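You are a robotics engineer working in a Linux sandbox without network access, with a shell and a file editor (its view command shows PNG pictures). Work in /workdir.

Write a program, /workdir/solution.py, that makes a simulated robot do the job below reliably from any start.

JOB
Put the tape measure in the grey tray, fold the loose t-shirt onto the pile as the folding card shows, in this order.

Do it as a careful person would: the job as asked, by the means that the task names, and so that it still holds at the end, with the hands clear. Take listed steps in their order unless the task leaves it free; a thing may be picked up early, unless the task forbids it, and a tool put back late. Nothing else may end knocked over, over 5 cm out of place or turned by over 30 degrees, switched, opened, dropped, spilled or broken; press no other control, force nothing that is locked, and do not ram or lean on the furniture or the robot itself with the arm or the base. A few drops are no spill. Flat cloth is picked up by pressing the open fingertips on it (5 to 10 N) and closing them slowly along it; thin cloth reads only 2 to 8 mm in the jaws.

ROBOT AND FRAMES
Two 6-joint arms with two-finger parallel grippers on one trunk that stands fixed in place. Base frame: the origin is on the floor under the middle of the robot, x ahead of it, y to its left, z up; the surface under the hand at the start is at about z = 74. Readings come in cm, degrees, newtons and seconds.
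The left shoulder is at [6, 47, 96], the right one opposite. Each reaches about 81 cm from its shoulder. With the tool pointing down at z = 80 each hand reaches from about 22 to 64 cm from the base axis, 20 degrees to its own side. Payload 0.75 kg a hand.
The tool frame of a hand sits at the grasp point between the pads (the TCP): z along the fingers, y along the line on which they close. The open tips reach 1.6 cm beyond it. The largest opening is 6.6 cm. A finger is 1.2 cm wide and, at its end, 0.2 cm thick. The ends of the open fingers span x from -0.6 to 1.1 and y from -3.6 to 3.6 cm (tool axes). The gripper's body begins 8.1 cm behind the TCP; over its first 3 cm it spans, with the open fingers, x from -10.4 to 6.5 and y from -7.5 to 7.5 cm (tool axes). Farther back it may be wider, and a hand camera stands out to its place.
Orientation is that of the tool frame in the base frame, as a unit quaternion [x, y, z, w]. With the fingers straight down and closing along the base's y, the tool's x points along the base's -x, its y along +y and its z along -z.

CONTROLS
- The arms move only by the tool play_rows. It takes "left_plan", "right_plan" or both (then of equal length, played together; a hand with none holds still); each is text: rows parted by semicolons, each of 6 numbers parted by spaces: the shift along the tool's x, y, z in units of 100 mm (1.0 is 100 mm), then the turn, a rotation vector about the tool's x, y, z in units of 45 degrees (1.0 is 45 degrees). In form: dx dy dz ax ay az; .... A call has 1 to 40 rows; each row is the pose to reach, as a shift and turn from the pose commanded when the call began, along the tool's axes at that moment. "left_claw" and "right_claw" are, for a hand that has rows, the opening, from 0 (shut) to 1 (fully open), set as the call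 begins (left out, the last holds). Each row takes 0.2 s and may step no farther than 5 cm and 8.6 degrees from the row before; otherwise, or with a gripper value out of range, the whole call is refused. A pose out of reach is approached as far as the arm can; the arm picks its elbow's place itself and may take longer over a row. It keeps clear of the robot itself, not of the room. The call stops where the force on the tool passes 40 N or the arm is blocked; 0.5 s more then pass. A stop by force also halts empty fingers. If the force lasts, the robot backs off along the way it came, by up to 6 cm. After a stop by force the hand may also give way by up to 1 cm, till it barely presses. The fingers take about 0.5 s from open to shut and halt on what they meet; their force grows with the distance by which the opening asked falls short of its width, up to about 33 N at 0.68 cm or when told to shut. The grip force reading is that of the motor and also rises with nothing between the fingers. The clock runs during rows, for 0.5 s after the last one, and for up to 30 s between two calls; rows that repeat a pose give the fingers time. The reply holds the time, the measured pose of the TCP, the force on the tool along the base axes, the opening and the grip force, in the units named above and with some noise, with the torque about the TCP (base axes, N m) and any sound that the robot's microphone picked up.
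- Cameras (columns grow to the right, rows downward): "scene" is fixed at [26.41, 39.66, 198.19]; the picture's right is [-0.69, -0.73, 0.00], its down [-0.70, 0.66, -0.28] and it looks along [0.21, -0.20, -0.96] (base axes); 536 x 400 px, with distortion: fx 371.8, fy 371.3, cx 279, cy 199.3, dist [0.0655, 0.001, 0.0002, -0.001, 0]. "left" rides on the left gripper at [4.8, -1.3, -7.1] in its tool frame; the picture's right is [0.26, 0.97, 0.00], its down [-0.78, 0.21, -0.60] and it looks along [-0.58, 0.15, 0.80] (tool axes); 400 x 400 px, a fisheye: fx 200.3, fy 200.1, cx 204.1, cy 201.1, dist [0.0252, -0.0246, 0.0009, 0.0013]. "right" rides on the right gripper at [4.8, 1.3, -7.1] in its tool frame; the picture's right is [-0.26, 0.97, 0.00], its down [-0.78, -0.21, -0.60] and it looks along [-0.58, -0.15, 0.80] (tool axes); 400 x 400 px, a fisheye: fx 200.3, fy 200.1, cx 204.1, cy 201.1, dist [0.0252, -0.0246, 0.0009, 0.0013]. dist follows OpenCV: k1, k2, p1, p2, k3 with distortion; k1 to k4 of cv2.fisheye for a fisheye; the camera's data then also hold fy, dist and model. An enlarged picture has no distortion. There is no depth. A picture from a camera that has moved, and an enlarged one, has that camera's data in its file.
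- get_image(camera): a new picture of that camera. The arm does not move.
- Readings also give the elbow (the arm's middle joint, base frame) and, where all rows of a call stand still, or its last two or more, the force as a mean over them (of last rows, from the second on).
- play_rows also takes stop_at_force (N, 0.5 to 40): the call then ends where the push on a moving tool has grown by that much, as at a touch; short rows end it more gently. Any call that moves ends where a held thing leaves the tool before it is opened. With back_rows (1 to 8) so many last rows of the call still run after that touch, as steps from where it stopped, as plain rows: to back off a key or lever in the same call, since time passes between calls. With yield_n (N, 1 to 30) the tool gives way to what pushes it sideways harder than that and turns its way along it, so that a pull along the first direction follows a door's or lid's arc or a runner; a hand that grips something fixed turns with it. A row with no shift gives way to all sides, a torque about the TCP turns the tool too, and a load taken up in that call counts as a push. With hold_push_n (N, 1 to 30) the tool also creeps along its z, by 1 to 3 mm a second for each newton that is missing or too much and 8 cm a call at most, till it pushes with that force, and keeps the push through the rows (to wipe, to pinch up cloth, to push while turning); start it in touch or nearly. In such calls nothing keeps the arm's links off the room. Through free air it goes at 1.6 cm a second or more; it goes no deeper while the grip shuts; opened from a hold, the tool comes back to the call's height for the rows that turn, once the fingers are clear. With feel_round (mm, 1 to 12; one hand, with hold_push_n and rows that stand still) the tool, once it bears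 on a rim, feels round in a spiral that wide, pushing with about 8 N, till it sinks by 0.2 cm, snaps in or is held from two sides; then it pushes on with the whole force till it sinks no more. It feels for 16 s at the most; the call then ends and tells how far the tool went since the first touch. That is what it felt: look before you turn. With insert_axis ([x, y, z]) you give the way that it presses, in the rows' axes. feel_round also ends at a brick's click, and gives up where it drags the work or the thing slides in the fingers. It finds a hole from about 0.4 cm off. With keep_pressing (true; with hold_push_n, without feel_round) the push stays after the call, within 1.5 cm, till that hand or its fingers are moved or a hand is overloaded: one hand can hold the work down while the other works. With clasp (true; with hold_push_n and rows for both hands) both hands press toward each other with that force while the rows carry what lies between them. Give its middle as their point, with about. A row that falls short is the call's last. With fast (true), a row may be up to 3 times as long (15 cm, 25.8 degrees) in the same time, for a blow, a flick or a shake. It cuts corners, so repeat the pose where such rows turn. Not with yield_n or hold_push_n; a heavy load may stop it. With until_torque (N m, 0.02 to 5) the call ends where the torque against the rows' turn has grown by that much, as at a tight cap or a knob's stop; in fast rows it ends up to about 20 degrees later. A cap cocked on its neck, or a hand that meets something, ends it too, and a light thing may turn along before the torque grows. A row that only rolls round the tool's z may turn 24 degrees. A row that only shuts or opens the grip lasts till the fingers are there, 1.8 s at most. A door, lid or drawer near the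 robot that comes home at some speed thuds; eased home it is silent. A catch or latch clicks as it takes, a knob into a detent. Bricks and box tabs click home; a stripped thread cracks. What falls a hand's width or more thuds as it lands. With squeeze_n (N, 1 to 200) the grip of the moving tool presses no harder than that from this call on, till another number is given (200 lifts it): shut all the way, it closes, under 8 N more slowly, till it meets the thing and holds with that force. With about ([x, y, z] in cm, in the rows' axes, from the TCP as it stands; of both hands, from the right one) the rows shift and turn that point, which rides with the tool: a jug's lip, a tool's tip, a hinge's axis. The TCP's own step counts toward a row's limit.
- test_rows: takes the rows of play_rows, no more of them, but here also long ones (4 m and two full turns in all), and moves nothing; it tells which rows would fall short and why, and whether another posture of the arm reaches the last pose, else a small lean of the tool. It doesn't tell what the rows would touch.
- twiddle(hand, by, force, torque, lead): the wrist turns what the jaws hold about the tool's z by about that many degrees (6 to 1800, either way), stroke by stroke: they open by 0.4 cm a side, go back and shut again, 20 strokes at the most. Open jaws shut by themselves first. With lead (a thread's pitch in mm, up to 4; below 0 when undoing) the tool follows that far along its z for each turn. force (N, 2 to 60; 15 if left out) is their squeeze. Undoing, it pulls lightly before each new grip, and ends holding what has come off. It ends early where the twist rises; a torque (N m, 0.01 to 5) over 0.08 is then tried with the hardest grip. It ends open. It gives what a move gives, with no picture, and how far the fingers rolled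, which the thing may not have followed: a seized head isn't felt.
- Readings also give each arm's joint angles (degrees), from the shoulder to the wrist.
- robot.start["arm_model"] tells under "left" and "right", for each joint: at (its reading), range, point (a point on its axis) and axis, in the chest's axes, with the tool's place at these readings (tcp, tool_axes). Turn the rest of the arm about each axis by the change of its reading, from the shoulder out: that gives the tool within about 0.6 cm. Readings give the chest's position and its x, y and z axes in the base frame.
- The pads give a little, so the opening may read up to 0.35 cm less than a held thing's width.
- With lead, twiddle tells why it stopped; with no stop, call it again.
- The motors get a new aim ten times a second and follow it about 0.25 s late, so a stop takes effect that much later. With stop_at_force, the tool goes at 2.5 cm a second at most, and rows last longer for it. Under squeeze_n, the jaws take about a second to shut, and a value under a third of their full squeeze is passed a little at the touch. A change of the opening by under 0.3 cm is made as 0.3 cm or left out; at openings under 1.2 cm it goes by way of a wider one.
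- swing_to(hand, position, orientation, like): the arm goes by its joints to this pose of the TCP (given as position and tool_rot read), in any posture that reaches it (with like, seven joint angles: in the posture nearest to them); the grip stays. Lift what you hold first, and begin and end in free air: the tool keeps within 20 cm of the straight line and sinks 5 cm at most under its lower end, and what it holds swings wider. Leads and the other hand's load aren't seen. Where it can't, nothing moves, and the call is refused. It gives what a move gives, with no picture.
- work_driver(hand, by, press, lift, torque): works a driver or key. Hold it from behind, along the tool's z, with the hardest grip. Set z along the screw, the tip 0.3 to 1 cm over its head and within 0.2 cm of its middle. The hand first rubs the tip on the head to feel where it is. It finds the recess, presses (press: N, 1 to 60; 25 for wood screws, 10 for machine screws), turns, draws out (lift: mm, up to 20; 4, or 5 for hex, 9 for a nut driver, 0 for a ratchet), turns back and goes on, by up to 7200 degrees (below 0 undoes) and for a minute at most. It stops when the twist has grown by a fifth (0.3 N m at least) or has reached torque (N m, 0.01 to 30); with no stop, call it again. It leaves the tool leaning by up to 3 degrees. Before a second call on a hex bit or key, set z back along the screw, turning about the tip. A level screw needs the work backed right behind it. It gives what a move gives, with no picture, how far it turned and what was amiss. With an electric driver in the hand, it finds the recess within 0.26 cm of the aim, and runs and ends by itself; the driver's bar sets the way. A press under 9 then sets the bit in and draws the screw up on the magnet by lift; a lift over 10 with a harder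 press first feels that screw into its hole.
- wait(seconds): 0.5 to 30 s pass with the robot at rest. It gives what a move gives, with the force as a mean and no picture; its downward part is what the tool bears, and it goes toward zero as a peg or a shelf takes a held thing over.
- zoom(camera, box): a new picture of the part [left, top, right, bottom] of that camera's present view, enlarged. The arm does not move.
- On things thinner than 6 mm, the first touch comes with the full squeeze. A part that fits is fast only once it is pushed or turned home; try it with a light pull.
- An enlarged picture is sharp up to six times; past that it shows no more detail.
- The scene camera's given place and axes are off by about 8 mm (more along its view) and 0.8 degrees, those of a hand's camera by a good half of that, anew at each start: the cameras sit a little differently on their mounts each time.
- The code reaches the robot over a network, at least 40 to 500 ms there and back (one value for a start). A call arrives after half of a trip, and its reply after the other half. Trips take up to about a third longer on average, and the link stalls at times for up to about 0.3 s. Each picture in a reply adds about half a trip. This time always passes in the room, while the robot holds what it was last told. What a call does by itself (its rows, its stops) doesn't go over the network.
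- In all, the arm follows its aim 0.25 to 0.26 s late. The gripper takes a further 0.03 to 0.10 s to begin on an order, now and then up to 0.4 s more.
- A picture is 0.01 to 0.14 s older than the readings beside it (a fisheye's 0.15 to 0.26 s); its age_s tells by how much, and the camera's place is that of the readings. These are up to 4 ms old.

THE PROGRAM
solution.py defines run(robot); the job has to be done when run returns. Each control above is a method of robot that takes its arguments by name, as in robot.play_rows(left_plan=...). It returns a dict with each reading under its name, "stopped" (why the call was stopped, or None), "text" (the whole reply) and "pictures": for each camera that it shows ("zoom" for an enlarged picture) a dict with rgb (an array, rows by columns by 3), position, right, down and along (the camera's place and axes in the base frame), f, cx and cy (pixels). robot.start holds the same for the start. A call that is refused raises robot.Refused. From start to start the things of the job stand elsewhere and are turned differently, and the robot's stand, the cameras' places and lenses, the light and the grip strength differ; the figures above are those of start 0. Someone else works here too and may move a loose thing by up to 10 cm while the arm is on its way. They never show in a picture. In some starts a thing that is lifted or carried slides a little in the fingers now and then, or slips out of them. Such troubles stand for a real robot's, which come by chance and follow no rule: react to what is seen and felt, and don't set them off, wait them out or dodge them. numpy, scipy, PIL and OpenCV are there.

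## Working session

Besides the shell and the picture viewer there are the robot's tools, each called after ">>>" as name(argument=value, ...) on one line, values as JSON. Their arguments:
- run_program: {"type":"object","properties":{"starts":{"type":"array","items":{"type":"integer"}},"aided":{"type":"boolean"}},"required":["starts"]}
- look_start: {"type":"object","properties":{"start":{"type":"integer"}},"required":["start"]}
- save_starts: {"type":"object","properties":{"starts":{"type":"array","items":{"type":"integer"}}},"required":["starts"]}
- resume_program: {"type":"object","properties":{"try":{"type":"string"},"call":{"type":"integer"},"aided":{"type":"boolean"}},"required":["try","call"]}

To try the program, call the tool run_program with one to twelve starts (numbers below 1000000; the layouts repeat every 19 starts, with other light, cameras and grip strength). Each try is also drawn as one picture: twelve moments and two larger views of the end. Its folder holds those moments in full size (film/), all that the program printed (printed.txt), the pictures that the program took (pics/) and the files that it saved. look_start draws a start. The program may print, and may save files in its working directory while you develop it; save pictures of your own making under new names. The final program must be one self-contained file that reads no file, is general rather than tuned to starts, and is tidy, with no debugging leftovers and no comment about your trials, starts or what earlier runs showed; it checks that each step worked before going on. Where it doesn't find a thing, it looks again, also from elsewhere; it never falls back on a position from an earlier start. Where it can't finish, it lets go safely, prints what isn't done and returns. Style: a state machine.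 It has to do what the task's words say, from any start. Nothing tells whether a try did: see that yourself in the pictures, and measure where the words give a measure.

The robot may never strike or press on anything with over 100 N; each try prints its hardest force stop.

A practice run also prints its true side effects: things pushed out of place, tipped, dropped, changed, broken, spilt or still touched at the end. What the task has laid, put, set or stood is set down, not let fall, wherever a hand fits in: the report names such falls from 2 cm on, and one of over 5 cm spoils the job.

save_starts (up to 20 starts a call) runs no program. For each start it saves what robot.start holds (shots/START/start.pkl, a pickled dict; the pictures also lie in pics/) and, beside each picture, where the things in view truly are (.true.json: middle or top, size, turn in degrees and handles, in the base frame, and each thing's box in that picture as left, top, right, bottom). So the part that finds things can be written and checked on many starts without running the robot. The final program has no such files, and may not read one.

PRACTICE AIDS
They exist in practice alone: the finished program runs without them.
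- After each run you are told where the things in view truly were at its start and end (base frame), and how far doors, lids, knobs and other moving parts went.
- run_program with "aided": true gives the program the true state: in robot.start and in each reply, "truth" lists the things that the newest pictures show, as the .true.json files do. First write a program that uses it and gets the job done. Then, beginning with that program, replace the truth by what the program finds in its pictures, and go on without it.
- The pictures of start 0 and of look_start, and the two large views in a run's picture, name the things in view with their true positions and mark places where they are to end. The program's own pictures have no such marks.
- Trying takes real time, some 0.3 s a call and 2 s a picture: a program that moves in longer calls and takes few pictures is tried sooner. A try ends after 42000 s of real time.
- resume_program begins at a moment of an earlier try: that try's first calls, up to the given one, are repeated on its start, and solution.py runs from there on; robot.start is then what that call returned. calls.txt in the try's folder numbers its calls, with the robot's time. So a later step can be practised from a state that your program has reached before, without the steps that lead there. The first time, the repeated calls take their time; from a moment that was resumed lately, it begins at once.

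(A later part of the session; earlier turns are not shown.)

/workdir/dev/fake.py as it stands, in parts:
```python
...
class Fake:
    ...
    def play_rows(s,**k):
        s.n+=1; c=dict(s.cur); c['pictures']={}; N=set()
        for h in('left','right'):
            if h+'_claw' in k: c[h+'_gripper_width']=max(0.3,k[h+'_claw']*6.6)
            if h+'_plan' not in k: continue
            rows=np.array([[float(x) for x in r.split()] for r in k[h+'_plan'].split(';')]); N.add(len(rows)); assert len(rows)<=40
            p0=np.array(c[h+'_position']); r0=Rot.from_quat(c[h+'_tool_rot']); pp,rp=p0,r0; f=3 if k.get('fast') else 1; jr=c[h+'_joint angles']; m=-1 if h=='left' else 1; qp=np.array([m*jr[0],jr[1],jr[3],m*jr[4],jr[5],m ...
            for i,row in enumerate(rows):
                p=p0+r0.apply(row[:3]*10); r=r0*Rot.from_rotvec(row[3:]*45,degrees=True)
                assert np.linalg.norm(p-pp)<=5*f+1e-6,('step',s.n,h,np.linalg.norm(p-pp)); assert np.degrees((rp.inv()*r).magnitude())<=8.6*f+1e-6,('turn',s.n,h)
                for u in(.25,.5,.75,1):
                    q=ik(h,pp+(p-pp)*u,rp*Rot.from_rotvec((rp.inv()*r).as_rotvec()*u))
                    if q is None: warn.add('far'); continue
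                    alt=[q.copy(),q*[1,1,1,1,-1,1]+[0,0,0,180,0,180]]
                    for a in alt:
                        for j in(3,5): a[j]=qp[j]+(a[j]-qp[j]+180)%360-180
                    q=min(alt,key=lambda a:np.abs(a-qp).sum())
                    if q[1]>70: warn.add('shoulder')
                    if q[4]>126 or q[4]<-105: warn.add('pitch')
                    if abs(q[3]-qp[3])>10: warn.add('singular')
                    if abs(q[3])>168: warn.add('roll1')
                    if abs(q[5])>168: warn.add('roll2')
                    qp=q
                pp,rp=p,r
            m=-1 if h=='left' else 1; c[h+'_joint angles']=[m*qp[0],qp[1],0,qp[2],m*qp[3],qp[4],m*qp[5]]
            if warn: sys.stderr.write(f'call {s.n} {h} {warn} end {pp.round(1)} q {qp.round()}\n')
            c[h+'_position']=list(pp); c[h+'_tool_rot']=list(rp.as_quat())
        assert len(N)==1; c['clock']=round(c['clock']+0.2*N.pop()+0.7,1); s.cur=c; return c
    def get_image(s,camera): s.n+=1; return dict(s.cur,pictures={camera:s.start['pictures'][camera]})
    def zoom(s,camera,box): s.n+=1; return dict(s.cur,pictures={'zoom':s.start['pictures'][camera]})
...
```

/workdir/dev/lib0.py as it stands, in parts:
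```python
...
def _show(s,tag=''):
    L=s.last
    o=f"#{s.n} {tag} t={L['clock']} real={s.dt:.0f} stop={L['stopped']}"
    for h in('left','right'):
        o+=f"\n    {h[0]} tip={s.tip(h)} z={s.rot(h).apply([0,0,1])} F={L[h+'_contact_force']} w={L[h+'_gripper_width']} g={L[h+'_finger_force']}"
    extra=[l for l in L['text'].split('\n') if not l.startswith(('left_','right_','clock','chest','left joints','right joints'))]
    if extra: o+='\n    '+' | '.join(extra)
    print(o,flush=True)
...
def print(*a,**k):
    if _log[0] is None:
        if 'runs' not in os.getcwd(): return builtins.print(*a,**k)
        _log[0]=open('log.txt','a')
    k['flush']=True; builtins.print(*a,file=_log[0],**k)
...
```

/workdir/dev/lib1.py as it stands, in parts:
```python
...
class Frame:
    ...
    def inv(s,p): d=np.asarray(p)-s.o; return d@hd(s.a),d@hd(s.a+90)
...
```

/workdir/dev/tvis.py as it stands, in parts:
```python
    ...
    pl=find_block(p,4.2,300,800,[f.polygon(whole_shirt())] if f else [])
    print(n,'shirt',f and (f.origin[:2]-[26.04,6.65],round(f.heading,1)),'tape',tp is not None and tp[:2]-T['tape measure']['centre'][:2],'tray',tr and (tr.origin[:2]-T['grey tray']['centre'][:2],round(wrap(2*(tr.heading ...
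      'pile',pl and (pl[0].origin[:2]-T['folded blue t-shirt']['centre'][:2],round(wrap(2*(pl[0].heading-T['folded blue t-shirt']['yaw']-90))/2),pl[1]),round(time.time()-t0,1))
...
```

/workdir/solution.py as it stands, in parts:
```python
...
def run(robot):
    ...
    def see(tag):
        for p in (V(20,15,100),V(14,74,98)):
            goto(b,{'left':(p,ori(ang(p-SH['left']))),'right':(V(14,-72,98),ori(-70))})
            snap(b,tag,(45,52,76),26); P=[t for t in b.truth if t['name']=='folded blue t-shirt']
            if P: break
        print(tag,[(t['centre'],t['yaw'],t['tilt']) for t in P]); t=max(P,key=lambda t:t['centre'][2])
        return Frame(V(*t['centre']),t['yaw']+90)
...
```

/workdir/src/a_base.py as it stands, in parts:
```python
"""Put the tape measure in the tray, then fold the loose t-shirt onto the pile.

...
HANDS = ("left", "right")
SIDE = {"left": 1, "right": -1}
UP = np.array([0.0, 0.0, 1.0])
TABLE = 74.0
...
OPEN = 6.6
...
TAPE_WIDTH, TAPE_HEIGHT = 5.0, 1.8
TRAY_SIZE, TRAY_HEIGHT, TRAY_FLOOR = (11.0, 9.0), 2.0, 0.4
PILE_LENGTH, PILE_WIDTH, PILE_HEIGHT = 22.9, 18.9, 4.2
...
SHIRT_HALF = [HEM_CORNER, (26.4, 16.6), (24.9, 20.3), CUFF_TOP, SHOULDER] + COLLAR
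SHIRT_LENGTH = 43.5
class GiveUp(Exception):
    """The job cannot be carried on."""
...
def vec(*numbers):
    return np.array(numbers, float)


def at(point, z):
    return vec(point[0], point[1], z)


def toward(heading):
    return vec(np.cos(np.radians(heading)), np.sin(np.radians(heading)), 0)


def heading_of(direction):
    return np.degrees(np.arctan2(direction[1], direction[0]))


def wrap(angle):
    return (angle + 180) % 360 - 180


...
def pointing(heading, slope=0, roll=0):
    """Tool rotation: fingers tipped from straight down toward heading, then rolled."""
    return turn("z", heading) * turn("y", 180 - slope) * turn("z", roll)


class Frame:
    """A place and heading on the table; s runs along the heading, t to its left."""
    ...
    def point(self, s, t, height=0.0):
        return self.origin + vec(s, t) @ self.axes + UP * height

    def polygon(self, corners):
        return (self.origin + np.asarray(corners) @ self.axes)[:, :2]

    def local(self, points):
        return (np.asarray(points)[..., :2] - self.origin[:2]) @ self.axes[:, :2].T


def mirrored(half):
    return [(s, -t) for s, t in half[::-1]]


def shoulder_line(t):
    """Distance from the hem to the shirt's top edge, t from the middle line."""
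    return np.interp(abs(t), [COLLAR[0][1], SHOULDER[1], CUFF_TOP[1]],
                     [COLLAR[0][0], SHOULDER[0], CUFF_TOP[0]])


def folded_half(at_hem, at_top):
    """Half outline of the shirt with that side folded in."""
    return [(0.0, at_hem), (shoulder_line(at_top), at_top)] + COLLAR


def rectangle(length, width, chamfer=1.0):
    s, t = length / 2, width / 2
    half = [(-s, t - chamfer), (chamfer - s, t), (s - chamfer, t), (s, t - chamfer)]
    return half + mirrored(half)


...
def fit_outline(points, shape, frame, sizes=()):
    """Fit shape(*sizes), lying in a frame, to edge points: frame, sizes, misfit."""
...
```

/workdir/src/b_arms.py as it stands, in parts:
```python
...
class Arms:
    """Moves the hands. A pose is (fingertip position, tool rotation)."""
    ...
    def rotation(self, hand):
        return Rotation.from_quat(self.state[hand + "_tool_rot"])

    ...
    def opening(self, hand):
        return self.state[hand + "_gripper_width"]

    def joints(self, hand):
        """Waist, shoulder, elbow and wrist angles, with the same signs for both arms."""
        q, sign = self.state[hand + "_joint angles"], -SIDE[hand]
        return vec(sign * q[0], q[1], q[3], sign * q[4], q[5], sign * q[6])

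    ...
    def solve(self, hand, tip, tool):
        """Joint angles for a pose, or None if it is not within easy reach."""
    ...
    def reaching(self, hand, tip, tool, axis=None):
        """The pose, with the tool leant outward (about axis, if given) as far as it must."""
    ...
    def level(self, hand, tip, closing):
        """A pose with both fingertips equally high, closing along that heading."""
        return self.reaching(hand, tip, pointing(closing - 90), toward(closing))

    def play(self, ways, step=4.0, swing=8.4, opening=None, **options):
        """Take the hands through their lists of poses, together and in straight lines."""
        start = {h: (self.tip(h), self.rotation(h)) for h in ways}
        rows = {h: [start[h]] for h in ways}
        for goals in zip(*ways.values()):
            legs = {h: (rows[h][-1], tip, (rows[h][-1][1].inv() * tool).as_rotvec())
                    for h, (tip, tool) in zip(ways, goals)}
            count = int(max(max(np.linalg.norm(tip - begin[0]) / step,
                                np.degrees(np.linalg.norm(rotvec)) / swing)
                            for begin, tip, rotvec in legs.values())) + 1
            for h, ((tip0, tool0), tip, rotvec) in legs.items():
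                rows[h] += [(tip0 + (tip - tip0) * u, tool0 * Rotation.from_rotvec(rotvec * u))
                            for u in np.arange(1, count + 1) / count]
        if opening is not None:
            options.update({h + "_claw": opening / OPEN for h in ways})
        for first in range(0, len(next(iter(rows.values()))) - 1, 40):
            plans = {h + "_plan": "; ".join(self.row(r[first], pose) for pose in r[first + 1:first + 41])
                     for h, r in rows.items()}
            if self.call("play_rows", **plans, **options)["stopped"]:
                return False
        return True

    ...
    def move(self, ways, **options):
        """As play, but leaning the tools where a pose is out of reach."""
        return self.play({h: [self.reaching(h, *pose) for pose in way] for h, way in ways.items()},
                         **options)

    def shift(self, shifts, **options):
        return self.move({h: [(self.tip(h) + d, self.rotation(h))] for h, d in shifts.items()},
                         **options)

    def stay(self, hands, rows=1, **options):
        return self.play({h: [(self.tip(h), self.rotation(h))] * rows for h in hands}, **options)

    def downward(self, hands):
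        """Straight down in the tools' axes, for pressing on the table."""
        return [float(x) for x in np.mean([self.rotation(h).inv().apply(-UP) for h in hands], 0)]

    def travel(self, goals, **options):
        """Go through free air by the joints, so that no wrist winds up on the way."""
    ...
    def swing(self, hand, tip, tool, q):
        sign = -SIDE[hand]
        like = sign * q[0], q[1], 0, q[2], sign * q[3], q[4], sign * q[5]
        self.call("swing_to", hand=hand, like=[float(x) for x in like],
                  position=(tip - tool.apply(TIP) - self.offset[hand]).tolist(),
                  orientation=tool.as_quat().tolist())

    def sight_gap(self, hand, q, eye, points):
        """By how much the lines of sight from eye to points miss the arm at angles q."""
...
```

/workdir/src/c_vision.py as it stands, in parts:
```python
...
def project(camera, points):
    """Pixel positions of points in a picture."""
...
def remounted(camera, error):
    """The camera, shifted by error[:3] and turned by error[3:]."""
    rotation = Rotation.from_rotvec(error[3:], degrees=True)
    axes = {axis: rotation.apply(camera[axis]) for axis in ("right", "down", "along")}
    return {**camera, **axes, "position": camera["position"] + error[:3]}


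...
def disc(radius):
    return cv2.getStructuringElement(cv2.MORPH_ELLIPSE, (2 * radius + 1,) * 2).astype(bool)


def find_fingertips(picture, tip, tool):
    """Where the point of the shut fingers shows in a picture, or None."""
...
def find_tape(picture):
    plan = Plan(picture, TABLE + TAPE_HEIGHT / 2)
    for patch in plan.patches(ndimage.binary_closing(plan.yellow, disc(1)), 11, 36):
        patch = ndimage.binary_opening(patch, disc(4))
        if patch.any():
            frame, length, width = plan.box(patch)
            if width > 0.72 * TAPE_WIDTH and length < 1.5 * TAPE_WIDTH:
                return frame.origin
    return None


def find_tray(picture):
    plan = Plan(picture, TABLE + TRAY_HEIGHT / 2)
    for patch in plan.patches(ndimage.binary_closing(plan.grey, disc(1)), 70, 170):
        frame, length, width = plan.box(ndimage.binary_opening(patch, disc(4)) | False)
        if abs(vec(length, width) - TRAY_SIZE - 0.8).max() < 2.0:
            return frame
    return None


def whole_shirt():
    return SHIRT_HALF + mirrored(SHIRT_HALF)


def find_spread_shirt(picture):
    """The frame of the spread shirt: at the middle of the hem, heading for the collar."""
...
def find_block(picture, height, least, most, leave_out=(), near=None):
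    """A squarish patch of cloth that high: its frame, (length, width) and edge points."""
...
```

View /tmp/m.png

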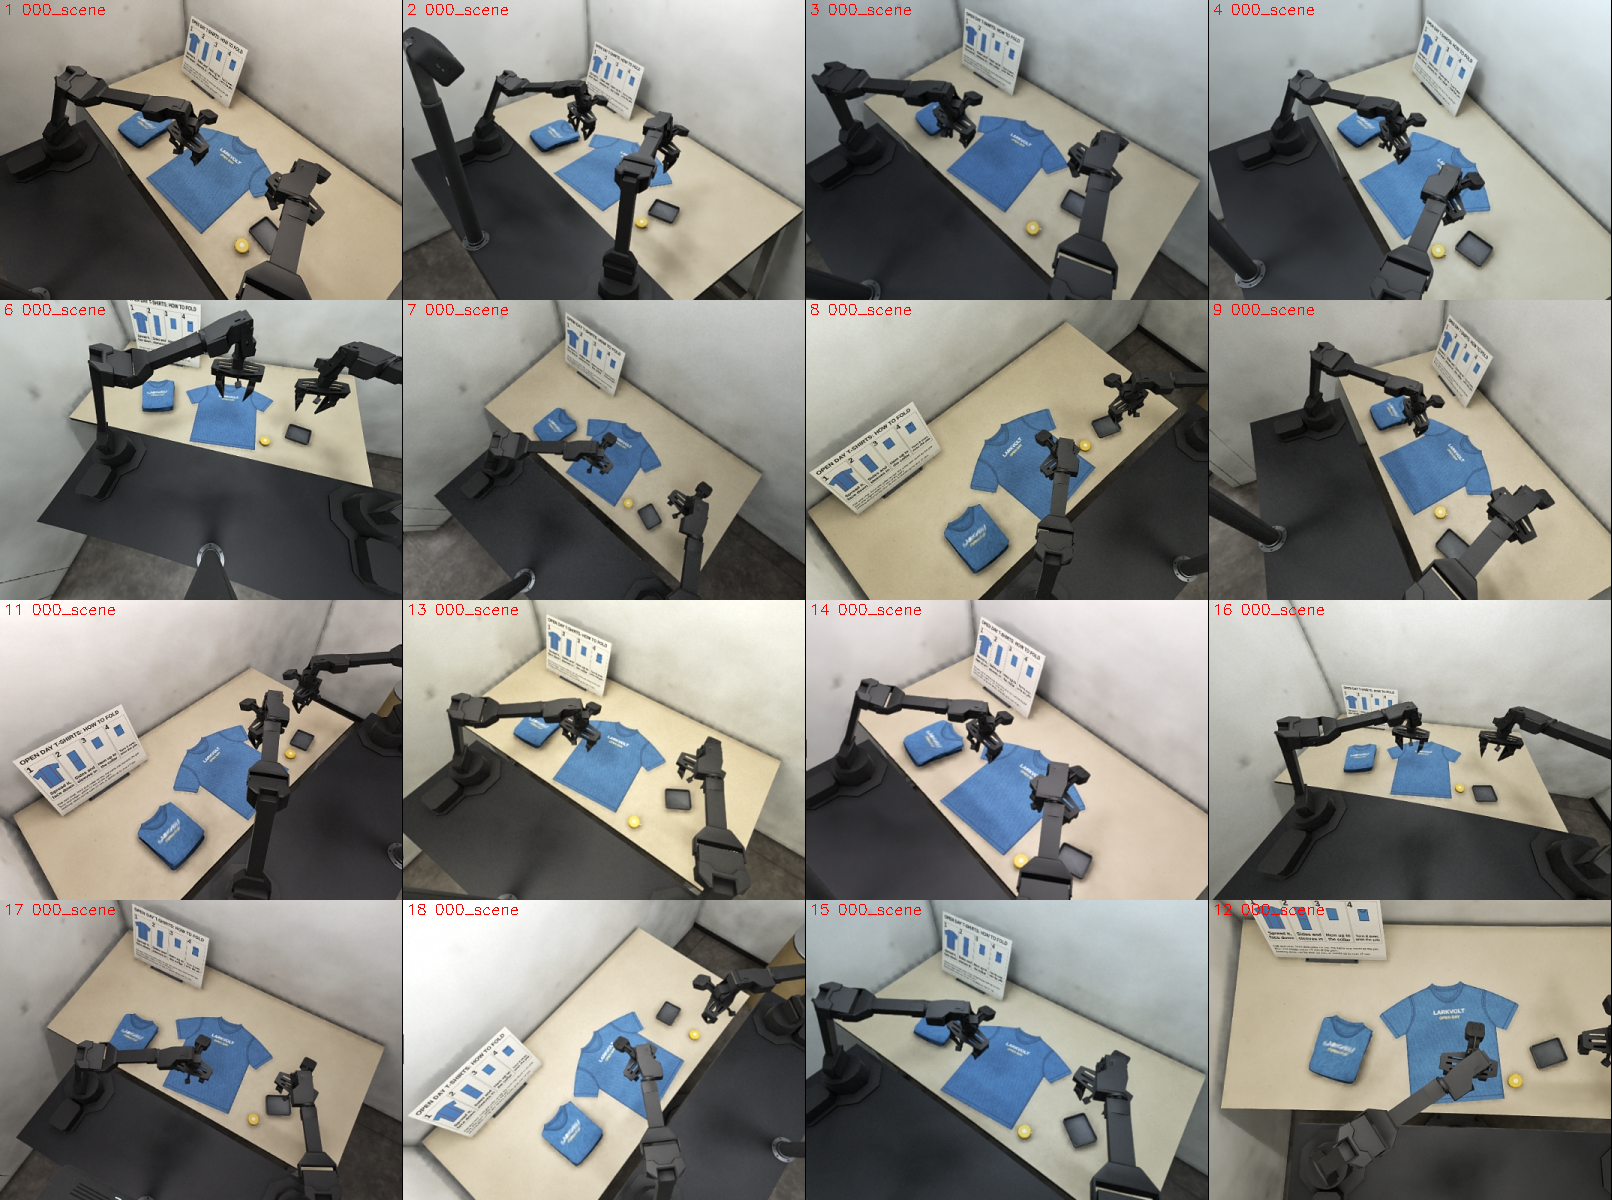

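```bash
cd /workdir/src; python3 - <<'E'
s=open('c_vision.py').read()
s=s.replace("""        frame, length, width = plan.box(ndimage.binary_opening(patch, disc(4)) | False)
        if abs(vec(length, width) - TRAY_SIZE - 0.8).max() < 2.0:
            return frame
""","""        patch = ndimage.binary_opening(patch, disc(4))
        if patch.any():
            frame, length, width = plan.box(patch)
            if abs(vec(length, width) - TRAY_SIZE - 0.8).max() < 2.0:
                return frame
""")
s+='''
def area(x0, x1, y0, y1):
    """Points spread over a part of the table."""
    return np.array([(x, y, TABLE + 1) for x in np.linspace(x0, x1, 9) for y in np.linspace(y0, y1, 9)])


def around(point, reach):
    return area(point[0] - reach, point[0] + reach, point[1] - reach, point[1] + reach)


class Eye:
    """The scene camera, and keeping the arms out of its way."""

    # Resting places, as (outward heading, distance) from each shoulder.
    RESTS = [(-50, 32), (0, 27), (25, 27), (50, 27), (75, 27), (20, 46), (45, 46), (65, 42)]
    SPOTS = {"left": [(40, 18), (58, 12), (48, 10), (50, 22), (42, 8)],
             "right": [(40, -2), (56, -8), (48, 0), (50, -12), (42, 6)]}

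    def __init__(self, arms):
        self.arms = arms
        self.camera = arms.robot.start["pictures"]["scene"]
        self.place = np.array(self.camera["position"], float)
        self.error = np.zeros(6)

    def zoom(self, points):
        pixels = project(remounted(self.camera, self.error), points)
        size = self.camera["rgb"].shape[1::-1]
        box = np.clip([pixels.min(0) - 4, pixels.max(0) + 4], 0, size).astype(int)
        picture = self.arms.call("zoom", camera="scene", box=box.ravel().tolist())["pictures"]["zoom"]
        return remounted(picture, self.error)

    def rest(self, hand, points, choice=0):
        """The resting pose that hides least of the points (or the next best one)."""
        ranking = []
        for heading, distance in self.RESTS:
            heading *= SIDE[hand]
            pose = self.arms.shoulder[hand] + toward(heading) * distance, pointing(heading)
            q = self.arms.solve(hand, *pose)
            covered = np.clip(1 - self.arms.sight_gap(hand, q, self.place, points) / 3, 0, 2).sum()
            ranking.append((covered + abs(q - self.arms.joints(hand))[:3].sum() / 200, pose))
        return sorted(ranking, key=lambda entry: entry[0])[choice][1]

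    def step_aside(self, points, hands=HANDS, choice=0):
        goals = {h: self.rest(h, points, choice) for h in hands}
        goals = {h: pose for h, pose in goals.items() if np.linalg.norm(pose[0] - self.arms.tip(h)) > 3}
        if goals:
            self.arms.travel(goals)

    def find(self, what, finder, points):
        """What finder makes of a clear view of the points; tries other and wider views too."""
        for choice in range(3):
            self.step_aside(points, choice=choice)
            middle = points.mean(0)
            found = finder(self.zoom(middle + (points - middle) * (1.1 + 0.3 * choice)))
            if found is not None:
                return found
        raise GiveUp(f"{what} was not found")

    def showing(self, hand, tip):
        """The pose that best shows the point of the fingers to the camera."""
        ray = (tip - self.place) / np.linalg.norm(tip - self.place)
        ranking = []
        for heading in range(-90, 46, 15):
            for roll in range(-180, 180, 30):
                tool = pointing(heading * SIDE[hand], 60, roll)
                q = self.arms.solve(hand, tip, tool)
                if q is not None and max(abs(q[3]), abs(q[5])) < 150 and q[4] > 15:
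                    gap = self.arms.sight_gap(hand, q, self.place, tip[None])[0]
                    _, across, along = abs(tool.inv().apply(ray))
                    ranking.append((along + 0.5 * across + 0.2 * max(0, -1 - gap), tool))
        return tip, min(ranking, key=lambda entry: entry[0])[1]

    def sightings(self, hand):
        """Two sightings of the hand's fingertips that agree: (picture, read place, pixel)."""
        self.step_aside(area(35, 62, -15, 25), [h for h in HANDS if h != hand])
        seen = []
        for spot in self.SPOTS[hand]:
            self.arms.travel({hand: self.showing(hand, at(spot, TABLE + 10))}, opening=0)
            self.arms.shift({hand: -2 * UP}, step=1.0)
            tip, tool = self.arms.tip(hand), self.arms.rotation(hand)
            picture = self.zoom(around(tip, 8) + UP * (tip[2] - TABLE - 1))
            pixel = find_fingertips(picture, tip, tool)
            if pixel is None:
                continue
            edge = tool.apply([1, 0, 0])
            ahead, along_edge = project(picture, [tip + tool.apply(UP), tip + edge]) - project(picture, tip)
            corner = tip + 0.5 * edge * np.clip(3 * (ahead @ along_edge) / (ahead @ ahead), -1, 1)
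            miss = (pixel - project(picture, corner)) * np.linalg.norm(tip - self.place) / picture["f"]
            for earlier, earlier_miss in seen:
                if np.linalg.norm(miss - earlier_miss) < 1.5:
                    return [earlier, (picture, corner, pixel)]
            seen.append(((picture, corner, pixel), miss))
        raise GiveUp(f"the {hand} fingertips were not seen")

    def calibrate(self):
        """Find how the camera sits on its mount and where the fingertips truly are."""
        seen = {h: self.sightings(h) for h in HANDS}
        likely = vec(1, 1, 1, 0.8, 0.8, 0.8, 0.45, 0.45, 0.45, 0.45)

        def errors(x):
            misses = [(project(remounted(picture, x[:6]), tip + at(offset, 0)) - pixel)
                      * np.linalg.norm(tip - self.place) / picture["f"] / 0.25
                      for h, offset in zip(HANDS, x[6:].reshape(2, 2)) for picture, tip, pixel in seen[h]]
            return np.r_[np.ravel(misses), x / likely]

        x = least_squares(errors, np.zeros(10)).x
        self.error = x[:6]
        self.arms.offset = {h: at(offset, 0) for h, offset in zip(HANDS, x[6:].reshape(2, 2))}

'''
open('c_vision.py','w').write(s)
E
cat > d_job.py <<'E'

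# --------------------------------------------------------------------- job

class Job:
    """The state machine: each state does one step and returns the next state."""

    CREASE = 10.0      # the side folds' distance from the shirt's middle line
    STRIP_WIDTH = 18.2
    BITE = 2.5         # how far in from an edge a pinch starts
    RIDGE = 4.0
    DRAG = 4.0
    TAUT = 0
    PACKET_SLOPE, PACKET_OPENING, PACKET_DEPTH = 50, 5.5, 2.0
    PILE_PUSH = 10

    def __init__(self, robot):
        self.arms = Arms(robot)
        self.eye = Eye(self.arms)
        self.tries = {}
        self.tape = self.tray = self.pile = self.home = None
        self.shirt = None

    def run(self):
        state = self.calibrate
        while state is not None:
            self.tries[state.__name__] = self.tries.get(state.__name__, 0) + 1
            if self.tries[state.__name__] > 5:
                raise GiveUp(f"{state.__name__} keeps failing")
            state = self.enter(state)

    def enter(self, state):
        return state()

    def note(self, *args):
        pass

    # ---- handling cloth

    def holding(self, hands=HANDS):
        return all(self.arms.opening(h) > 0.07 for h in hands)

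    def hover(self, poses, opening, clearance=0.8):
        """Bring the open hands down from above to just short of their poses."""
        arms = self.arms
        arms.travel({h: (tip + UP * 7, tool) for h, (tip, tool) in poses.items()}, opening=opening)
        for height, step in ((clearance + 1.5, 3.0), (clearance, 1.0)):
            arms.play({h: [(tip + UP * height, tool)] for h, (tip, tool) in poses.items()}, step=step)

    def pinch(self, poses, opening=4.0):
        """Press the open fingertips on the cloth and close them along it."""
        self.hover(poses, opening)
        press = dict(hold_push_n=7, insert_axis=self.arms.downward(poses))
        self.arms.stay(poses, 4, **press)
        self.arms.stay(poses, opening=0, **press)
        return {h: self.arms.tip(h) for h in poses}

    def scoop(self, edges, rolls, slope, opening, depth):
        """Slide one finger of each hand under an edge (point, inward heading) and close."""
        arms, poses, inward = self.arms, {}, {}
        for h, (edge, heading) in edges.items():
            for swivel in range(0, 45, 3):
                inward[h] = toward(heading + SIDE[h] * swivel)
                tool = pointing(heading + SIDE[h] * swivel, slope, rolls[h])
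                lower = tool.apply([0, opening / 2 + 0.1, 0])
                poses[h] = edge - inward[h] * 1.8 + lower * np.sign(lower[2]), tool
                if all(arms.solve(h, poses[h][0] + d, tool) is not None for d in (0, inward[h] * (depth + 1.8))):
                    break
        self.hover(poses, opening, 0.4)
        arms.stay(edges, 4, hold_push_n=5)
        self.note("pressed")
        arms.play({h: [(at(tip + inward[h] * (depth + 1.8), arms.tip(h)[2]), arms.rotation(h))]
                   for h, (tip, _) in poses.items()}, step=1.0, hold_push_n=5)
        self.note("slid")
        arms.stay(edges, opening=0)
        return {h: arms.tip(h) for h in edges}

    def draw_taut(self):
        arms = self.arms
        outward = arms.tip("left") - arms.tip("right")
        axis = arms.rotation("left").inv().apply(at(outward, 0) / np.linalg.norm(outward[:2]))
        arms.stay(["left"], 4, hold_push_n=self.TAUT, insert_axis=axis.tolist())

    def let_go(self, outward, opening=1.8, distance=4.5, rise=2.0):
        """Open a little, draw the fingers out along those headings and lift the hands."""
        arms = self.arms
        arms.stay(outward, opening=opening)
        arms.move({h: [(arms.tip(h) + toward(heading) * distance + UP * height, arms.rotation(h))
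                       for height in (rise, 9)] for h, heading in outward.items()}, step=3.0)

    def slide(self, start, goal, spots, height, push, opening=5.0, detour=0.0):
        """Press on spots of a thing that lies in the frame start and slide it to goal."""
        arms, pivot = self.arms, np.mean(list(spots.values()), 0)
        swing = wrap(goal.heading - start.heading)
        shares = np.linspace(0, 1, 4 + int(abs(swing) / 10))
        frames = []
        for u in shares:
            middle = start.point(*pivot) * (1 - u) + goal.point(*pivot) * u + detour * np.sin(np.pi * u)
            heading = start.heading + swing * u
            frames.append(Frame(middle - Frame(UP, heading).point(*pivot), heading))
        ways = {}
        for h, spot in spots.items():
            reaches = [frame.point(*spot, height) - arms.shoulder[h] for frame in frames]
            farthest = np.argmax(np.linalg.norm(reaches, axis=1))
            closing = heading_of(reaches[farthest]) + 90 + swing * (shares - shares[farthest])
            ways[h] = [arms.level(h, frame.point(*spot, height), c) for frame, c in zip(frames, closing)]
        self.hover({h: way[0] for h, way in ways.items()}, opening)
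        arms.stay(spots, 5, hold_push_n=push)
        self.note("pressed")
        arms.play({h: [(at(tip, arms.tip(h)[2]), tool) for tip, tool in way[1:]] for h, way in ways.items()},
                  step=1.7, swing=6, hold_push_n=push)
        self.note("slid")
        arms.shift({h: UP * 8 for h in spots}, step=3.0)

    @staticmethod
    def roll_for(heading, motion):
        """The roll to grip with so that rolling on to its triple turns the cloth over that way."""
        return 90 * np.sign(toward(heading) @ toward(motion + 90))

    def pile_outline(self):
        return self.pile.polygon(rectangle(PILE_LENGTH + 3, PILE_WIDTH + 3))

    # ---- the tape measure

    def calibrate(self):
        self.eye.calibrate()
        return self.take_tape

    def see_tape_and_tray(self):
        def finder(picture):
            tape, tray = find_tape(picture), find_tray(picture)
            return None if tape is None or tray is None else (tape, tray)

        self.tape, self.tray = self.eye.find("the tape measure or the tray", finder, area(22, 62, -42, -2))

    def take_tape(self):
        arms = self.arms
        self.see_tape_and_tray()
        if (abs(self.tray.local(self.tape)) < (vec(*TRAY_SIZE) - TAPE_WIDTH) / 2 + 0.4).all():
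            return self.spread_face_down
        tool = pointing(wrap(2 * (heading_of(self.tray.origin - self.tape) - 40)) / 2 + 40)
        self.hover({"right": arms.reaching("right", self.tape + UP * 2, tool)}, OPEN)
        near = find_tape(arms.call("get_image", camera="right")["pictures"]["right"])
        self.note("near", near, self.tape)
        if near is None or np.linalg.norm(near + arms.offset["right"] - self.tape) > 2.2:
            return self.back_off(self.take_tape)
        goal = (2 * self.tape + near + arms.offset["right"]) / 3
        arms.move({"right": [(goal + UP * 0.6, tool)]}, step=0.8, stop_at_force=12)
        if arms.tip("right")[2] > TABLE + 1.5:
            return self.back_off(self.take_tape)
        arms.stay(["right"], opening=0)
        if not self.has_tape():
            return self.back_off(self.take_tape)
        return self.put_tape

    def has_tape(self):
        return abs(self.arms.opening("right") - TAPE_WIDTH) < 0.6

    def back_off(self, state):
        self.arms.stay(["right"], opening=OPEN)
        self.arms.shift({"right": UP * 9})
        return state

    def put_tape(self):
        """Carry the tape just above the tray's rim and set it down inside."""
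        arms = self.arms
        grip, tool = arms.tip("right"), arms.rotation("right")
        heading = heading_of(tool.apply([-1, 0, 0]))
        turned = pointing(heading + wrap(2 * (self.tray.heading + 90 - heading)) / 2)
        carry, floor = grip[2] + TRAY_HEIGHT + 1.3, grip[2] + TRAY_FLOOR
        arms.move({"right": [(at(grip, carry), tool)]}, step=1.5)
        arms.move({"right": [(at(grip, carry), tool), (at(self.tray.origin, carry), turned)]}, step=2.5)
        self.note("carried")
        if not self.has_tape():
            return self.back_off(self.take_tape)
        arms.move({"right": [(at(self.tray.origin, carry - 0.9), turned)]}, step=1.0)
        arms.move({"right": [(at(self.tray.origin, floor), turned)]}, step=0.8, stop_at_force=10)
        self.note("lowered", floor)
        if arms.tip("right")[2] > floor + 1.0 and self.has_tape():
            arms.move({"right": [(at(self.tray.origin, carry), turned), (at(grip, carry), tool)]}, step=2.5)
            arms.move({"right": [(grip, tool)]}, step=1.0)
        arms.stay(["right"], opening=TAPE_WIDTH + 1.0)
        arms.shift({"right": UP * 9})
        return self.take_tape

    # ---- the shirt

    def see_spread_shirt(self):
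        def finder(picture):
            shirt = find_spread_shirt(picture)
            pile = shirt and find_block(picture, PILE_HEIGHT, 300, 700, [shirt.polygon(whole_shirt())])
            return pile and (shirt, pile[0])

        self.shirt, self.pile = self.eye.find("the shirt or the pile", finder, area(22, 74, -18, 62))

    def lane(self):
        """The middle of the free stretch of table between the tray and the pile."""
        tray = self.tray.polygon(rectangle(*TRAY_SIZE))[:, 1].max()
        pile = self.pile.polygon(rectangle(PILE_LENGTH, PILE_WIDTH))[:, 1].min()
        return float(np.clip(8.5, tray + 25, pile - 25) if pile - tray > 50 else (tray + pile) / 2)

    def spread_face_down(self):
        """Lift the shirt by the line of its first side fold and lay it face down, crosswise."""
        arms = self.arms
        self.see_spread_shirt()
        shirt, top = self.shirt, shoulder_line(self.CREASE) - 1.8
        held = self.pinch({"left": arms.level("left", shirt.point(top, self.CREASE), shirt.heading + 90),
                           "right": arms.level("right", shirt.point(self.BITE - 2, self.CREASE), shirt.heading)},
                          self.RIDGE)
        self.note("pinched")
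        arms.shift({h: UP * 4 for h in HANDS}, step=2.0)
        self.note("raised")
        if not self.holding():
            arms.shift({h: -UP * 2 for h in HANDS}, step=2.0)
            self.let_go({"left": shirt.heading, "right": shirt.heading + 180}, 3.0, 2.0)
            return self.spread_face_down
        span, middle = np.linalg.norm(held["left"] - held["right"]), (held["left"] + held["right"]) / 2
        y = self.lane() - 1.9

        def carry(*stations, **options):
            ways = {h: [] for h in HANDS}
            for place, height, heading, slope in stations:
                for h, tool in (("left", pointing(heading)), ("right", pointing(heading, slope, 90))):
                    ways[h].append((at(place + toward(heading) * SIDE[h] * span / 2, TABLE + height), tool))
            return arms.move(ways, **options)

        carry((middle + vec(-3, -4, 0), 17, shirt.heading + 6, 20), (vec(38, y + 4, 0), 33, 40, 30),
              (vec(28, y, 0), 40, 78, 35), (vec(22, y, 0), 40, 90, 35), step=4.5)
        self.note("hanging")
        far = 63.0
        carry((vec(28, y, 0), 36, 90, 35), (vec(40, y, 0), 25, 90, 35), (vec(far - self.DRAG - 4, y, 0), 10, 90, 35),
              (vec(far - self.DRAG, y, 0), 4.5, 90, 35), (vec(far, y, 0), 2.5, 90, 35), step=3.2)
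        self.note("laid")
        self.let_go({"left": 60, "right": -90}, 2.0, 3.0, 3.0)
        self.shirt = Frame(vec(far - self.CREASE + 1, y - 20.8), 90)
        return self.fold_near_side

    def see_cloth(self, height, shape, sizes):
        """Fit an outline to the shirt near where it was left: sizes, misfit, edge points."""
        def finder(picture):
            found = find_block(picture, height, 250, 2000, [self.pile_outline()], self.shirt.point(20, 0))
            return found and found[2]

        corners = self.shirt.polygon(shape(*sizes))
        (x0, y0), (x1, y1) = corners.min(0) - 4, corners.max(0) + 4
        points = self.eye.find("the shirt", finder, area(x0, x1, y0, y1))
        self.shirt, sizes, misfit = fit_outline(points, shape, self.shirt, sizes)
        self.note("seen", self.shirt.origin, self.shirt.heading, sizes, misfit)
        return sizes, misfit, self.shirt.local(points)

    def fold_near_side(self):
        arms = self.arms
        far, misfit, edge = self.see_cloth(1.2, lambda *far: SHIRT_HALF + mirrored(folded_half(*far)), (9.5, 9.5))
        shirt = self.shirt

        def corner(outward):
            reach = edge @ outward
            return edge[reach > reach.max() - 0.3].mean(0)

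        inward = {"left": -158.0, "right": 0.0}
        grips = {"left": corner((0.25, 0.97)) + (1.5, -2.4), "right": corner((-0.7, 0.7)) + (0, -2.0)}
        grips = {h: grips[h] + toward(inward[h])[:2] * (self.BITE - 2) for h in HANDS}
        headings = {h: shirt.heading + inward[h] for h in HANDS}
        rolls = {h: self.roll_for(headings[h], shirt.heading - 90) for h in HANDS}
        self.pinch({h: arms.level(h, shirt.point(*grips[h]), headings[h] + 90 + rolls[h] * -1) for h in HANDS})
        self.note("pinched", grips)
        arms.move({h: [(shirt.point(*grips[h], 3.5), pointing(headings[h], 15, rolls[h])),
                       (shirt.point(*grips[h] + (0, -0.5), 5.0), pointing(headings[h], 40, rolls[h]))] for h in HANDS},
                  step=2.0, swing=13, fast=True)
        self.note("raised")
        if not self.holding():
            arms.shift({h: -UP * 3 for h in HANDS}, step=2.0)
            self.let_go({h: headings[h] + 180 for h in HANDS}, 3.0)
            return self.fold_near_side
        ways = {h: [] for h in HANDS}
        for h in HANDS:
            s, t = grips[h]
            crease = self.STRIP_WIDTH - np.interp(s, (0, SHIRT_LENGTH), far)
            crease = np.clip(crease, 7.8, 10.5) + 0.4
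            radius = t - crease
            for u in np.arange(2, 9) / 8:
                height = max(0.75 * radius * np.sin(np.pi * u), 5.0 - 2.6 * u)
                heading = headings[h] + u * wrap(shirt.heading + 90 + 90 * SIDE[h] - headings[h])
                ways[h].append((shirt.point(s, crease + radius * np.cos(np.pi * u), height),
                                pointing(heading, 40, rolls[h] * (1 + 1.85 * u))))
        arms.move(ways, step=3.5, swing=13, fast=True)
        self.note("folded")
        self.let_go({"left": shirt.heading, "right": shirt.heading + 180})
        return self.swing_strip

    def see_strip(self):
        def shape(at_hem, at_top, stretch):
            half = [(s * stretch / SHIRT_LENGTH, t) for s, t in folded_half(at_hem / 2, at_top / 2)]
            return half + mirrored(half)

        return self.see_cloth(2.0, shape, (PILE_WIDTH, PILE_WIDTH, SHIRT_LENGTH))

    def swing_strip(self):
        """Turn the strip so that it lies between the hands with the collar nearest."""
        self.see_strip()
        goal = Frame(vec(65.5, 0), 180)
        if abs(wrap(self.shirt.heading - goal.heading)) < 12 and abs(self.shirt.origin - goal.origin).max() < 3.5:
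            return self.fold_hem
        detour = vec(0, max(0, self.lane() - 6), 0)
        self.slide(self.shirt, goal, {"left": (29, -4.5), "right": (10, 4.5)}, 0.8, 4, detour=detour)
        self.shirt = goal
        return self.swing_strip

    @staticmethod
    def side_edges(edge, s):
        """Where the outline crosses s on the side of each hand, for a frame heading for the robot."""
        near = edge[abs(edge[:, 0] - s) < 1.5, 1]
        return {h: -SIDE[h] * np.percentile(-SIDE[h] * near[-SIDE[h] * near > 0], 70) for h in HANDS}

    def fold_hem(self):
        arms = self.arms
        (_, _, length), _, edge = self.see_strip()
        strip, inset = self.shirt, 2.5
        sides = self.side_edges(edge, inset + 0.5)
        headings = {h: strip.heading - 180 - 90 * SIDE[h] for h in HANDS}
        rolls = {h: self.roll_for(headings[h], strip.heading) for h in HANDS}
        held = self.scoop({h: (strip.point(inset, sides[h]), headings[h]) for h in HANDS}, rolls, 40, 3.0, 3.0)
        self.note("scooped", sides)
        held = {h: strip.local(held[h]) + (0, -SIDE[h] * 1.2) for h in HANDS}
        arms.move({h: [(strip.point(*held[h], 4), arms.rotation(h))] for h in HANDS}, step=2.0)
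        self.note("raised")
        if not self.holding():
            arms.shift({h: -UP * 2 for h in HANDS}, step=2.0)
            self.let_go({h: headings[h] + 180 for h in HANDS}, 3.0)
            return self.fold_hem

        def carry(*stations):
            arms.move({h: [(strip.point(held[h][0] + s, held[h][1], height),
                            pointing(headings[h] + SIDE[h] * swivel, slope, rolls[h] * roll))
                           for s, height, swivel, slope, roll in stations] for h in HANDS},
                      step=3.0, swing=12, fast=True)

        lift, back = 23.5, -3.0
        carry((-1, 10, 22, 48, 1.45), (-2.5, 18, 24, 55, 1.7), (back, lift, 24, 60, 1.85))
        if self.TAUT:
            self.note("slack")
            before = arms.tip("left")
            self.draw_taut()
            gain = np.clip(np.linalg.norm(arms.tip("left") - before), 0, 4)
            held = {h: held[h] + (0, -SIDE[h] * gain / 2) for h in HANDS}
        self.note("up")
        neck = inset + back + (length - inset + 3.0 - lift)
        end = neck - 1.0 - 2 * inset
        carry(*[(back + (end - back) * u, lift + (3.2 - lift) * w, 24 * (1 - u), 60 - 15 * w, roll)
                for u, w, roll in ((.25, .15, 2.1), (.55, .38, 2.4), (.8, .65, 2.7), (.95, .88, 2.8), (1, 1, 2.85))])
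        self.note("folded")
        self.let_go({h: headings[h] + 180 for h in HANDS})
        self.shirt = Frame(strip.point(neck - 10.5, 0), strip.heading)
        return self.fetch_pile

    def see_pile(self, near, height=PILE_HEIGHT, leave_out=()):
        """The pile's frame, heading away from the robot as its collars do."""
        frame, size, _ = self.eye.find(
            "the pile", lambda picture: find_block(picture, height, 300, 900, leave_out, near), around(near, 19))
        heading = frame.heading + (0 if size[0] > size[1] else 90)
        self.note("pile", frame.origin, heading, size)
        return Frame(frame.origin, wrap(2 * heading) / 2)

    def fetch_pile(self):
        size, misfit, edge = self.see_cloth(4.0, rectangle, (22, 19.5))
        packet = self.shirt
        self.pile = self.see_pile(self.pile.origin, leave_out=[packet.polygon(rectangle(*size + 1))])
        if self.home is None:
            self.home = self.pile
        near_end = packet.polygon(rectangle(*size))[:, 0].min()
        goal = Frame(vec(min(33, near_end - PILE_LENGTH / 2 - 2.0), 4), 0)
        if abs(self.pile.origin - goal.origin)[1] < 4 and abs(self.pile.heading) < 10:
            return self.stack
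        detour = vec((goal.origin[0] - self.pile.origin[0]) * 0.45, 0, 0)
        self.slide(self.pile, goal, {"left": (0, 0)}, PILE_HEIGHT, 10, OPEN, detour)
        self.pile = goal
        return self.fetch_pile

    def stack(self):
        """Take the folded shirt by its collar end and lay it on the pile, turned over."""
        arms, pile = self.arms, self.pile
        size, misfit, edge = self.see_cloth(4.0, rectangle, (22, 19.5))
        packet, s = self.shirt, size[0] / 2 - 3.2
        sides = self.side_edges(edge, s)
        headings = {h: packet.heading - 180 - 90 * SIDE[h] for h in HANDS}
        rolls = {h: self.roll_for(headings[h], packet.heading + 180) for h in HANDS}
        held = self.scoop({h: (packet.point(s, sides[h]), headings[h]) for h in HANDS}, rolls,
                          self.PACKET_SLOPE, self.PACKET_OPENING, self.PACKET_DEPTH)
        self.note("scooped", sides)
        held = {h: packet.local(held[h]) + (0, -SIDE[h] * 1.0) for h in HANDS}
        arms.move({h: [(packet.point(*held[h], 5), arms.rotation(h))] for h in HANDS}, step=2.0)
        self.note("raised")
        if not self.holding():
            arms.shift({h: -UP * 2.5 for h in HANDS}, step=2.0)
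            self.let_go({h: headings[h] + 180 for h in HANDS}, 4.0)
            return self.stack
        hang = PILE_HEIGHT + size[0] / 2 + s

        def carry(*stations):
            arms.move({h: [(frame.point(along, SIDE[h] * abs(held[h][1]), height),
                            pointing(frame.heading - 90 * SIDE[h], slope, rolls[h] * roll))
                           for frame, along, height, slope, roll in stations] for h in HANDS},
                      step=2.6, swing=12, fast=True)

        here = Frame(packet.origin, packet.heading - 180)
        carry((here, 1.5 - s, 12, 55, 1.45), (here, 4 - s, 20, 60, 1.8), (here, 3 - s, hang + 3.5, 65, 2.0))
        if self.TAUT:
            self.note("slack")
            before = arms.tip("left")
            self.draw_taut()
            gain = np.clip(np.linalg.norm(arms.tip("left") - before), 0, 4)
            held = {h: held[h] + (0, -SIDE[h] * gain / 2) for h in HANDS}
        self.note("hanging")
        start = -size[0] / 2 + 0.5
        carry((pile, start, hang + 3.0, 65, 2.0))
        self.note("over")
        end = np.mean([held[h][0] for h in HANDS])
        carry(*[(pile, start + (end - start) * u, hang + (PILE_HEIGHT + 2.0 - hang) * w, 65, roll)
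                for u, w, roll in ((0.08, 0.0, 2.05), (.35, .22, 2.3), (.65, .5, 2.6), (.88, .8, 2.8), (1, 1, 2.85))])
        self.note("laid")
        self.let_go({h: pile.heading + 90 * SIDE[h] for h in HANDS}, 3.2, 5.5, 0.8)
        return self.return_pile

    def return_pile(self):
        self.pile = self.see_pile(self.pile.origin, PILE_HEIGHT + 3.5)
        if np.linalg.norm(self.pile.origin - self.home.origin) < 1.5 or self.tries["return_pile"] > 1:
            return None
        self.slide(self.pile, self.home, {"left": (0, 0)}, PILE_HEIGHT + 4, self.PILE_PUSH, OPEN)
        self.pile = self.home
        return self.return_pile

E
cat > e_run.py <<'E'

def run(robot):
    Job(robot).run()
E
cat > /workdir/dev/hooks.py <<'E'

# ---- development hooks
import os, pickle, time, traceback
np.set_printoptions(precision=1, suppress=True, linewidth=200)
START = int(os.getcwd().split('start')[-1].split('_')[0])
LOG = open('log.txt', 'a')
def log(*a): print(*a, file=LOG, flush=True)
def short(x):
    if isinstance(x, dict): return '{' + ' '.join(f'{k[0]}:{short(v)}' for k, v in x.items()) + '}'
    if isinstance(x, (float, np.floating)): return f'{x:.1f}'
    return str(x)
class DevArms(Arms):
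    n = 0; truth = None
    def call(self, name, **k):
        r = super().call(name, **k); self.n += 1
        if r.get('truth') and name == 'zoom': self.truth = r['truth']
        extra = [l for l in r['text'].split('\n') if l and not l.startswith(('left_', 'right_', 'clock', 'chest', 'left joints', 'right joints', 'head pan'))] if name in ('play_rows', 'swing_to') else []
        if r.get('stopped') or extra or name == 'swing_to': log(f'  ! #{self.n} {name} {r.get("stopped")}', ' | '.join(extra)[:260])
        return r
class DevEye(Eye):
    k = 0; tag = ''
    def zoom(self, points):
        p = super().zoom(points); self.k += 1; name = f'v{self.k:02d}_{self.tag}'
        cv2.imwrite(name + '.png', p['rgb'][:, :, ::-1])
        pickle.dump(dict(pic=p, truth=self.arms.truth, tips={h: self.arms.tip(h) for h in HANDS}, rots={h: self.arms.rotation(h).as_quat() for h in HANDS}, error=self.error, offset=self.arms.offset), open(name + '.pkl', 'wb'))
        return p
class DevJob(Job):
    SNAP = ()
    def __init__(self, robot):
        super().__init__(robot); self.arms = DevArms(robot); self.eye = DevEye(self.arms); self.t0 = time.time()
    def enter(self, state):
        self.name = self.eye.tag = state.__name__
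        log(f'== {self.name} #{self.arms.n} t={self.arms.state["clock"]} real={time.time() - self.t0:.0f}')
        nxt = state()
        if self.name == 'calibrate': log('  error', self.eye.error, 'offset', short(self.arms.offset))
        return nxt
    def true(self, name):
        T = [t for t in self.arms.truth or [] if t['name'] == name]
        return ' '.join(' '.join(f'{k}={v}' for k, v in t.items() if k in ('centre', 'yaw', 'corners', 'top_z', 'neck', 'lies_open') and not (k == 'yaw' and 'tape' in name)) for t in T).replace(', ', ',')
    def see_tape_and_tray(self):
        super().see_tape_and_tray(); log('  tape', self.tape[:2], self.true('tape measure'), 'tray', self.tray.origin[:2], round(self.tray.heading), self.true('grey tray'))
    def see_spread_shirt(self):
        super().see_spread_shirt(); log('  shirt', self.shirt.origin[:2], short(self.shirt.heading), 'pile', self.pile.origin[:2], self.true('folded blue t-shirt'), 'lane', short(self.lane()))
    def note(self, tag, *args):
        a = self.arms
        if tag == 'seen': return log('  seen', *map(short, args), '|', self.true('blue t-shirt'))
        if tag == 'pile': return log('  pile', *map(short, args), '|', self.true('folded blue t-shirt'), '|', self.true('blue t-shirt') if self.name == 'return_pile' else '')
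        log(f'  #{a.n} {tag}', *map(short, args), *[f"| {h[0]} {a.tip(h)} F{np.round(a.state[h + '_contact_force']).astype(int)} w{a.opening(h)}" for h in HANDS])
        if (self.name, tag) in self.SNAP:
            self.eye.tag = self.name + '-' + tag; m = (a.tip('left') + a.tip('right')) / 2; r = 12 + np.linalg.norm(a.tip('left') - a.tip('right')) / 2
            self.eye.zoom(np.vstack([around(m, r), around(m, r * .7) + UP * (m[2] - TABLE + 3)])); self.eye.tag = self.name
def run(robot):
    job = make(robot)
    try: job.run()
    except Exception: log(traceback.format_exc()[-900:])
    log('end', job.arms.state['clock'], round(time.time() - job.t0))
E
cat > /workdir/dev/ghost.py <<'E'
class Ghost(DevJob):
    """runs the cloth motions without cloth"""
    def holding(self, hands=HANDS): return True
    def see_cloth(self, height, shape, sizes):
        P = np.array(shape(*sizes)); pts = np.vstack([np.linspace(a, b, 30) for a, b in zip(P, np.roll(P, -1, 0))])
        return np.array(sizes, float), 0, pts
    def see_pile(self, near, height=0, leave_out=()): return self.pile
E
cat > /workdir/dev/build.sh <<'E'
#!/bin/bash
# build.sh [extra files...] : without arguments the final program
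cd /workdir
if [ $# = 0 ]; then cat src/a_base.py src/b_arms.py src/c_vision.py src/d_job.py src/e_run.py > solution.py
else cat src/a_base.py src/b_arms.py src/c_vision.py src/d_job.py dev/hooks.py "$@" > solution.py; fi
E
chmod +x /workdir/dev/build.sh
cat > /workdir/dev/v_fake.py <<'E'
class FakeJob(Ghost):
    def calibrate(self):
        for h in HANDS:
            for sp in self.eye.SPOTS[h][:2]: self.arms.travel({h: self.eye.showing(h, at(sp, TABLE + 10))}, opening=0)
            self.eye.step_aside(area(35, 62, -15, 25), [h])
        return self.spread_face_down
    def see_spread_shirt(self):
        import json
        T = {t['name']: t for n in (0, 5, START % 19) for t in json.load(open(f'/workdir/shots/{n}/pics/000_scene.true.json'))['things']}
        self.eye.step_aside(area(22, 74, -18, 62))
        self.shirt = Frame(vec(26.04, 6.65), 6); p = T['folded blue t-shirt']; self.pile = Frame(p['centre'], p['yaw'] + 90); p = T['grey tray']; self.tray = Frame(p['centre'], p['yaw'])
    def see_cloth(self, *a):
        self.eye.step_aside(area(25, 68, -18, 32)); return super().see_cloth(*a)
def make(robot): return FakeJob(robot)
E
cd /workdir; sed -i 's/c=dict(s.cur); c\[.pictures.\]={}; N=set()/c=dict(s.cur); c["pictures"]={}; c["text"]=""; N=set()/' dev/fake.py; dev/build.sh dev/ghost.py dev/v_fake.py; rm -rf /tmp/fake; python3 dev/fake.py 0; cat /tmp/fake/runs_start0/log.txt
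```

```text
== calibrate #0 t=0.0 real=0
  error [0. 0. 0. 0. 0. 0.] offset {l:[0. 0. 0.] r:[0. 0. 0.]}
== spread_face_down #6 t=15.0 real=0
  #12 pinched | l [65.7 20.9 74.8] F[0 2 0] w0.3 | r [25.5 16.6 74.8] F[0 0 0] w0.3
  #13 raised | l [65.7 20.9 78.8] F[0 2 0] w0.3 | r [25.5 16.6 78.8] F[0 0 0] w0.3
  #14 hanging | l [ 22.   26.8 114. ] F[0 2 0] w0.3 | r [ 22.  -13.6 114. ] F[0 0 0] w0.3
  #15 laid | l [63.  26.8 76.5] F[0 2 0] w0.3 | r [ 63.  -13.6  76.5] F[0 0 0] w0.3
== fold_near_side #17 t=37.5 real=0
  #23 pinched {l:[35.1 22.9] r:[ 0.5 14.6]} | l [31.1 20.9 74.8] F[0 2 0] w0.3 | r [ 39.4 -13.7  74.8] F[0 0 0] w0.3
  #24 raised | l [31.6 20.9 79. ] F[0 2 0] w0.3 | r [ 39.9 -13.7  79. ] F[0 0 0] w0.3
  #25 folded | l [58.7 20.9 76.4] F[0 2 0] w0.3 | r [ 50.5 -13.7  76.4] F[0 0 0] w0.3
== swing_strip #27 t=54.7 real=0
 "/workdir/solution.py", line 1026, in enter
    nxt = state()
  File "/workdir/solution.py", line 866, in swing_strip
    self.slide(self.shirt, goal, {"left": (29, -4.5), "right": (10, 4.5)}, 0.8, 4, detour=detour)
    ~~~~~~~~~~^^^^^^^^^^^^^^^^^^^^^^^^^^^^^^^^^^^^^^^^^^^^^^^^^^^^^^^^^^^^^^^^^^^^^^^^^^^^^^^^^^^
  File "/workdir/solution.py", line 667, in slide
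    ways[h] = [arms.level(h, frame.point(*spot, height), c) for frame, c in zip(frames, closing)]
               ~~~~~~~~~~^^^^^^^^^^^^^^^^^^^^^^^^^^^^^^^^^^
  File "/workdir/solution.py", line 201, in level
    return self.reaching(hand, tip, pointing(closing - 90), toward(closing))
           ~~~~~~~~~~~~~^^^^^^^^^^^^^^^^^^^^^^^^^^^^^^^^^^^^^^^^^^^^^^^^^^^^
  File "/workdir/solution.py", line 197, in reaching
    raise GiveUp(f"the {hand} hand cannot reach {np.round(tip)}")
sol.GiveUp: the right hand cannot reach [50. -4. 75.]

end 57.6 0--- 0
call 24 left {'singular'} end [31.3 21.9 80.2] q [ -33.   15.  144. -120.   25.   61.]
    clock 57.6
```

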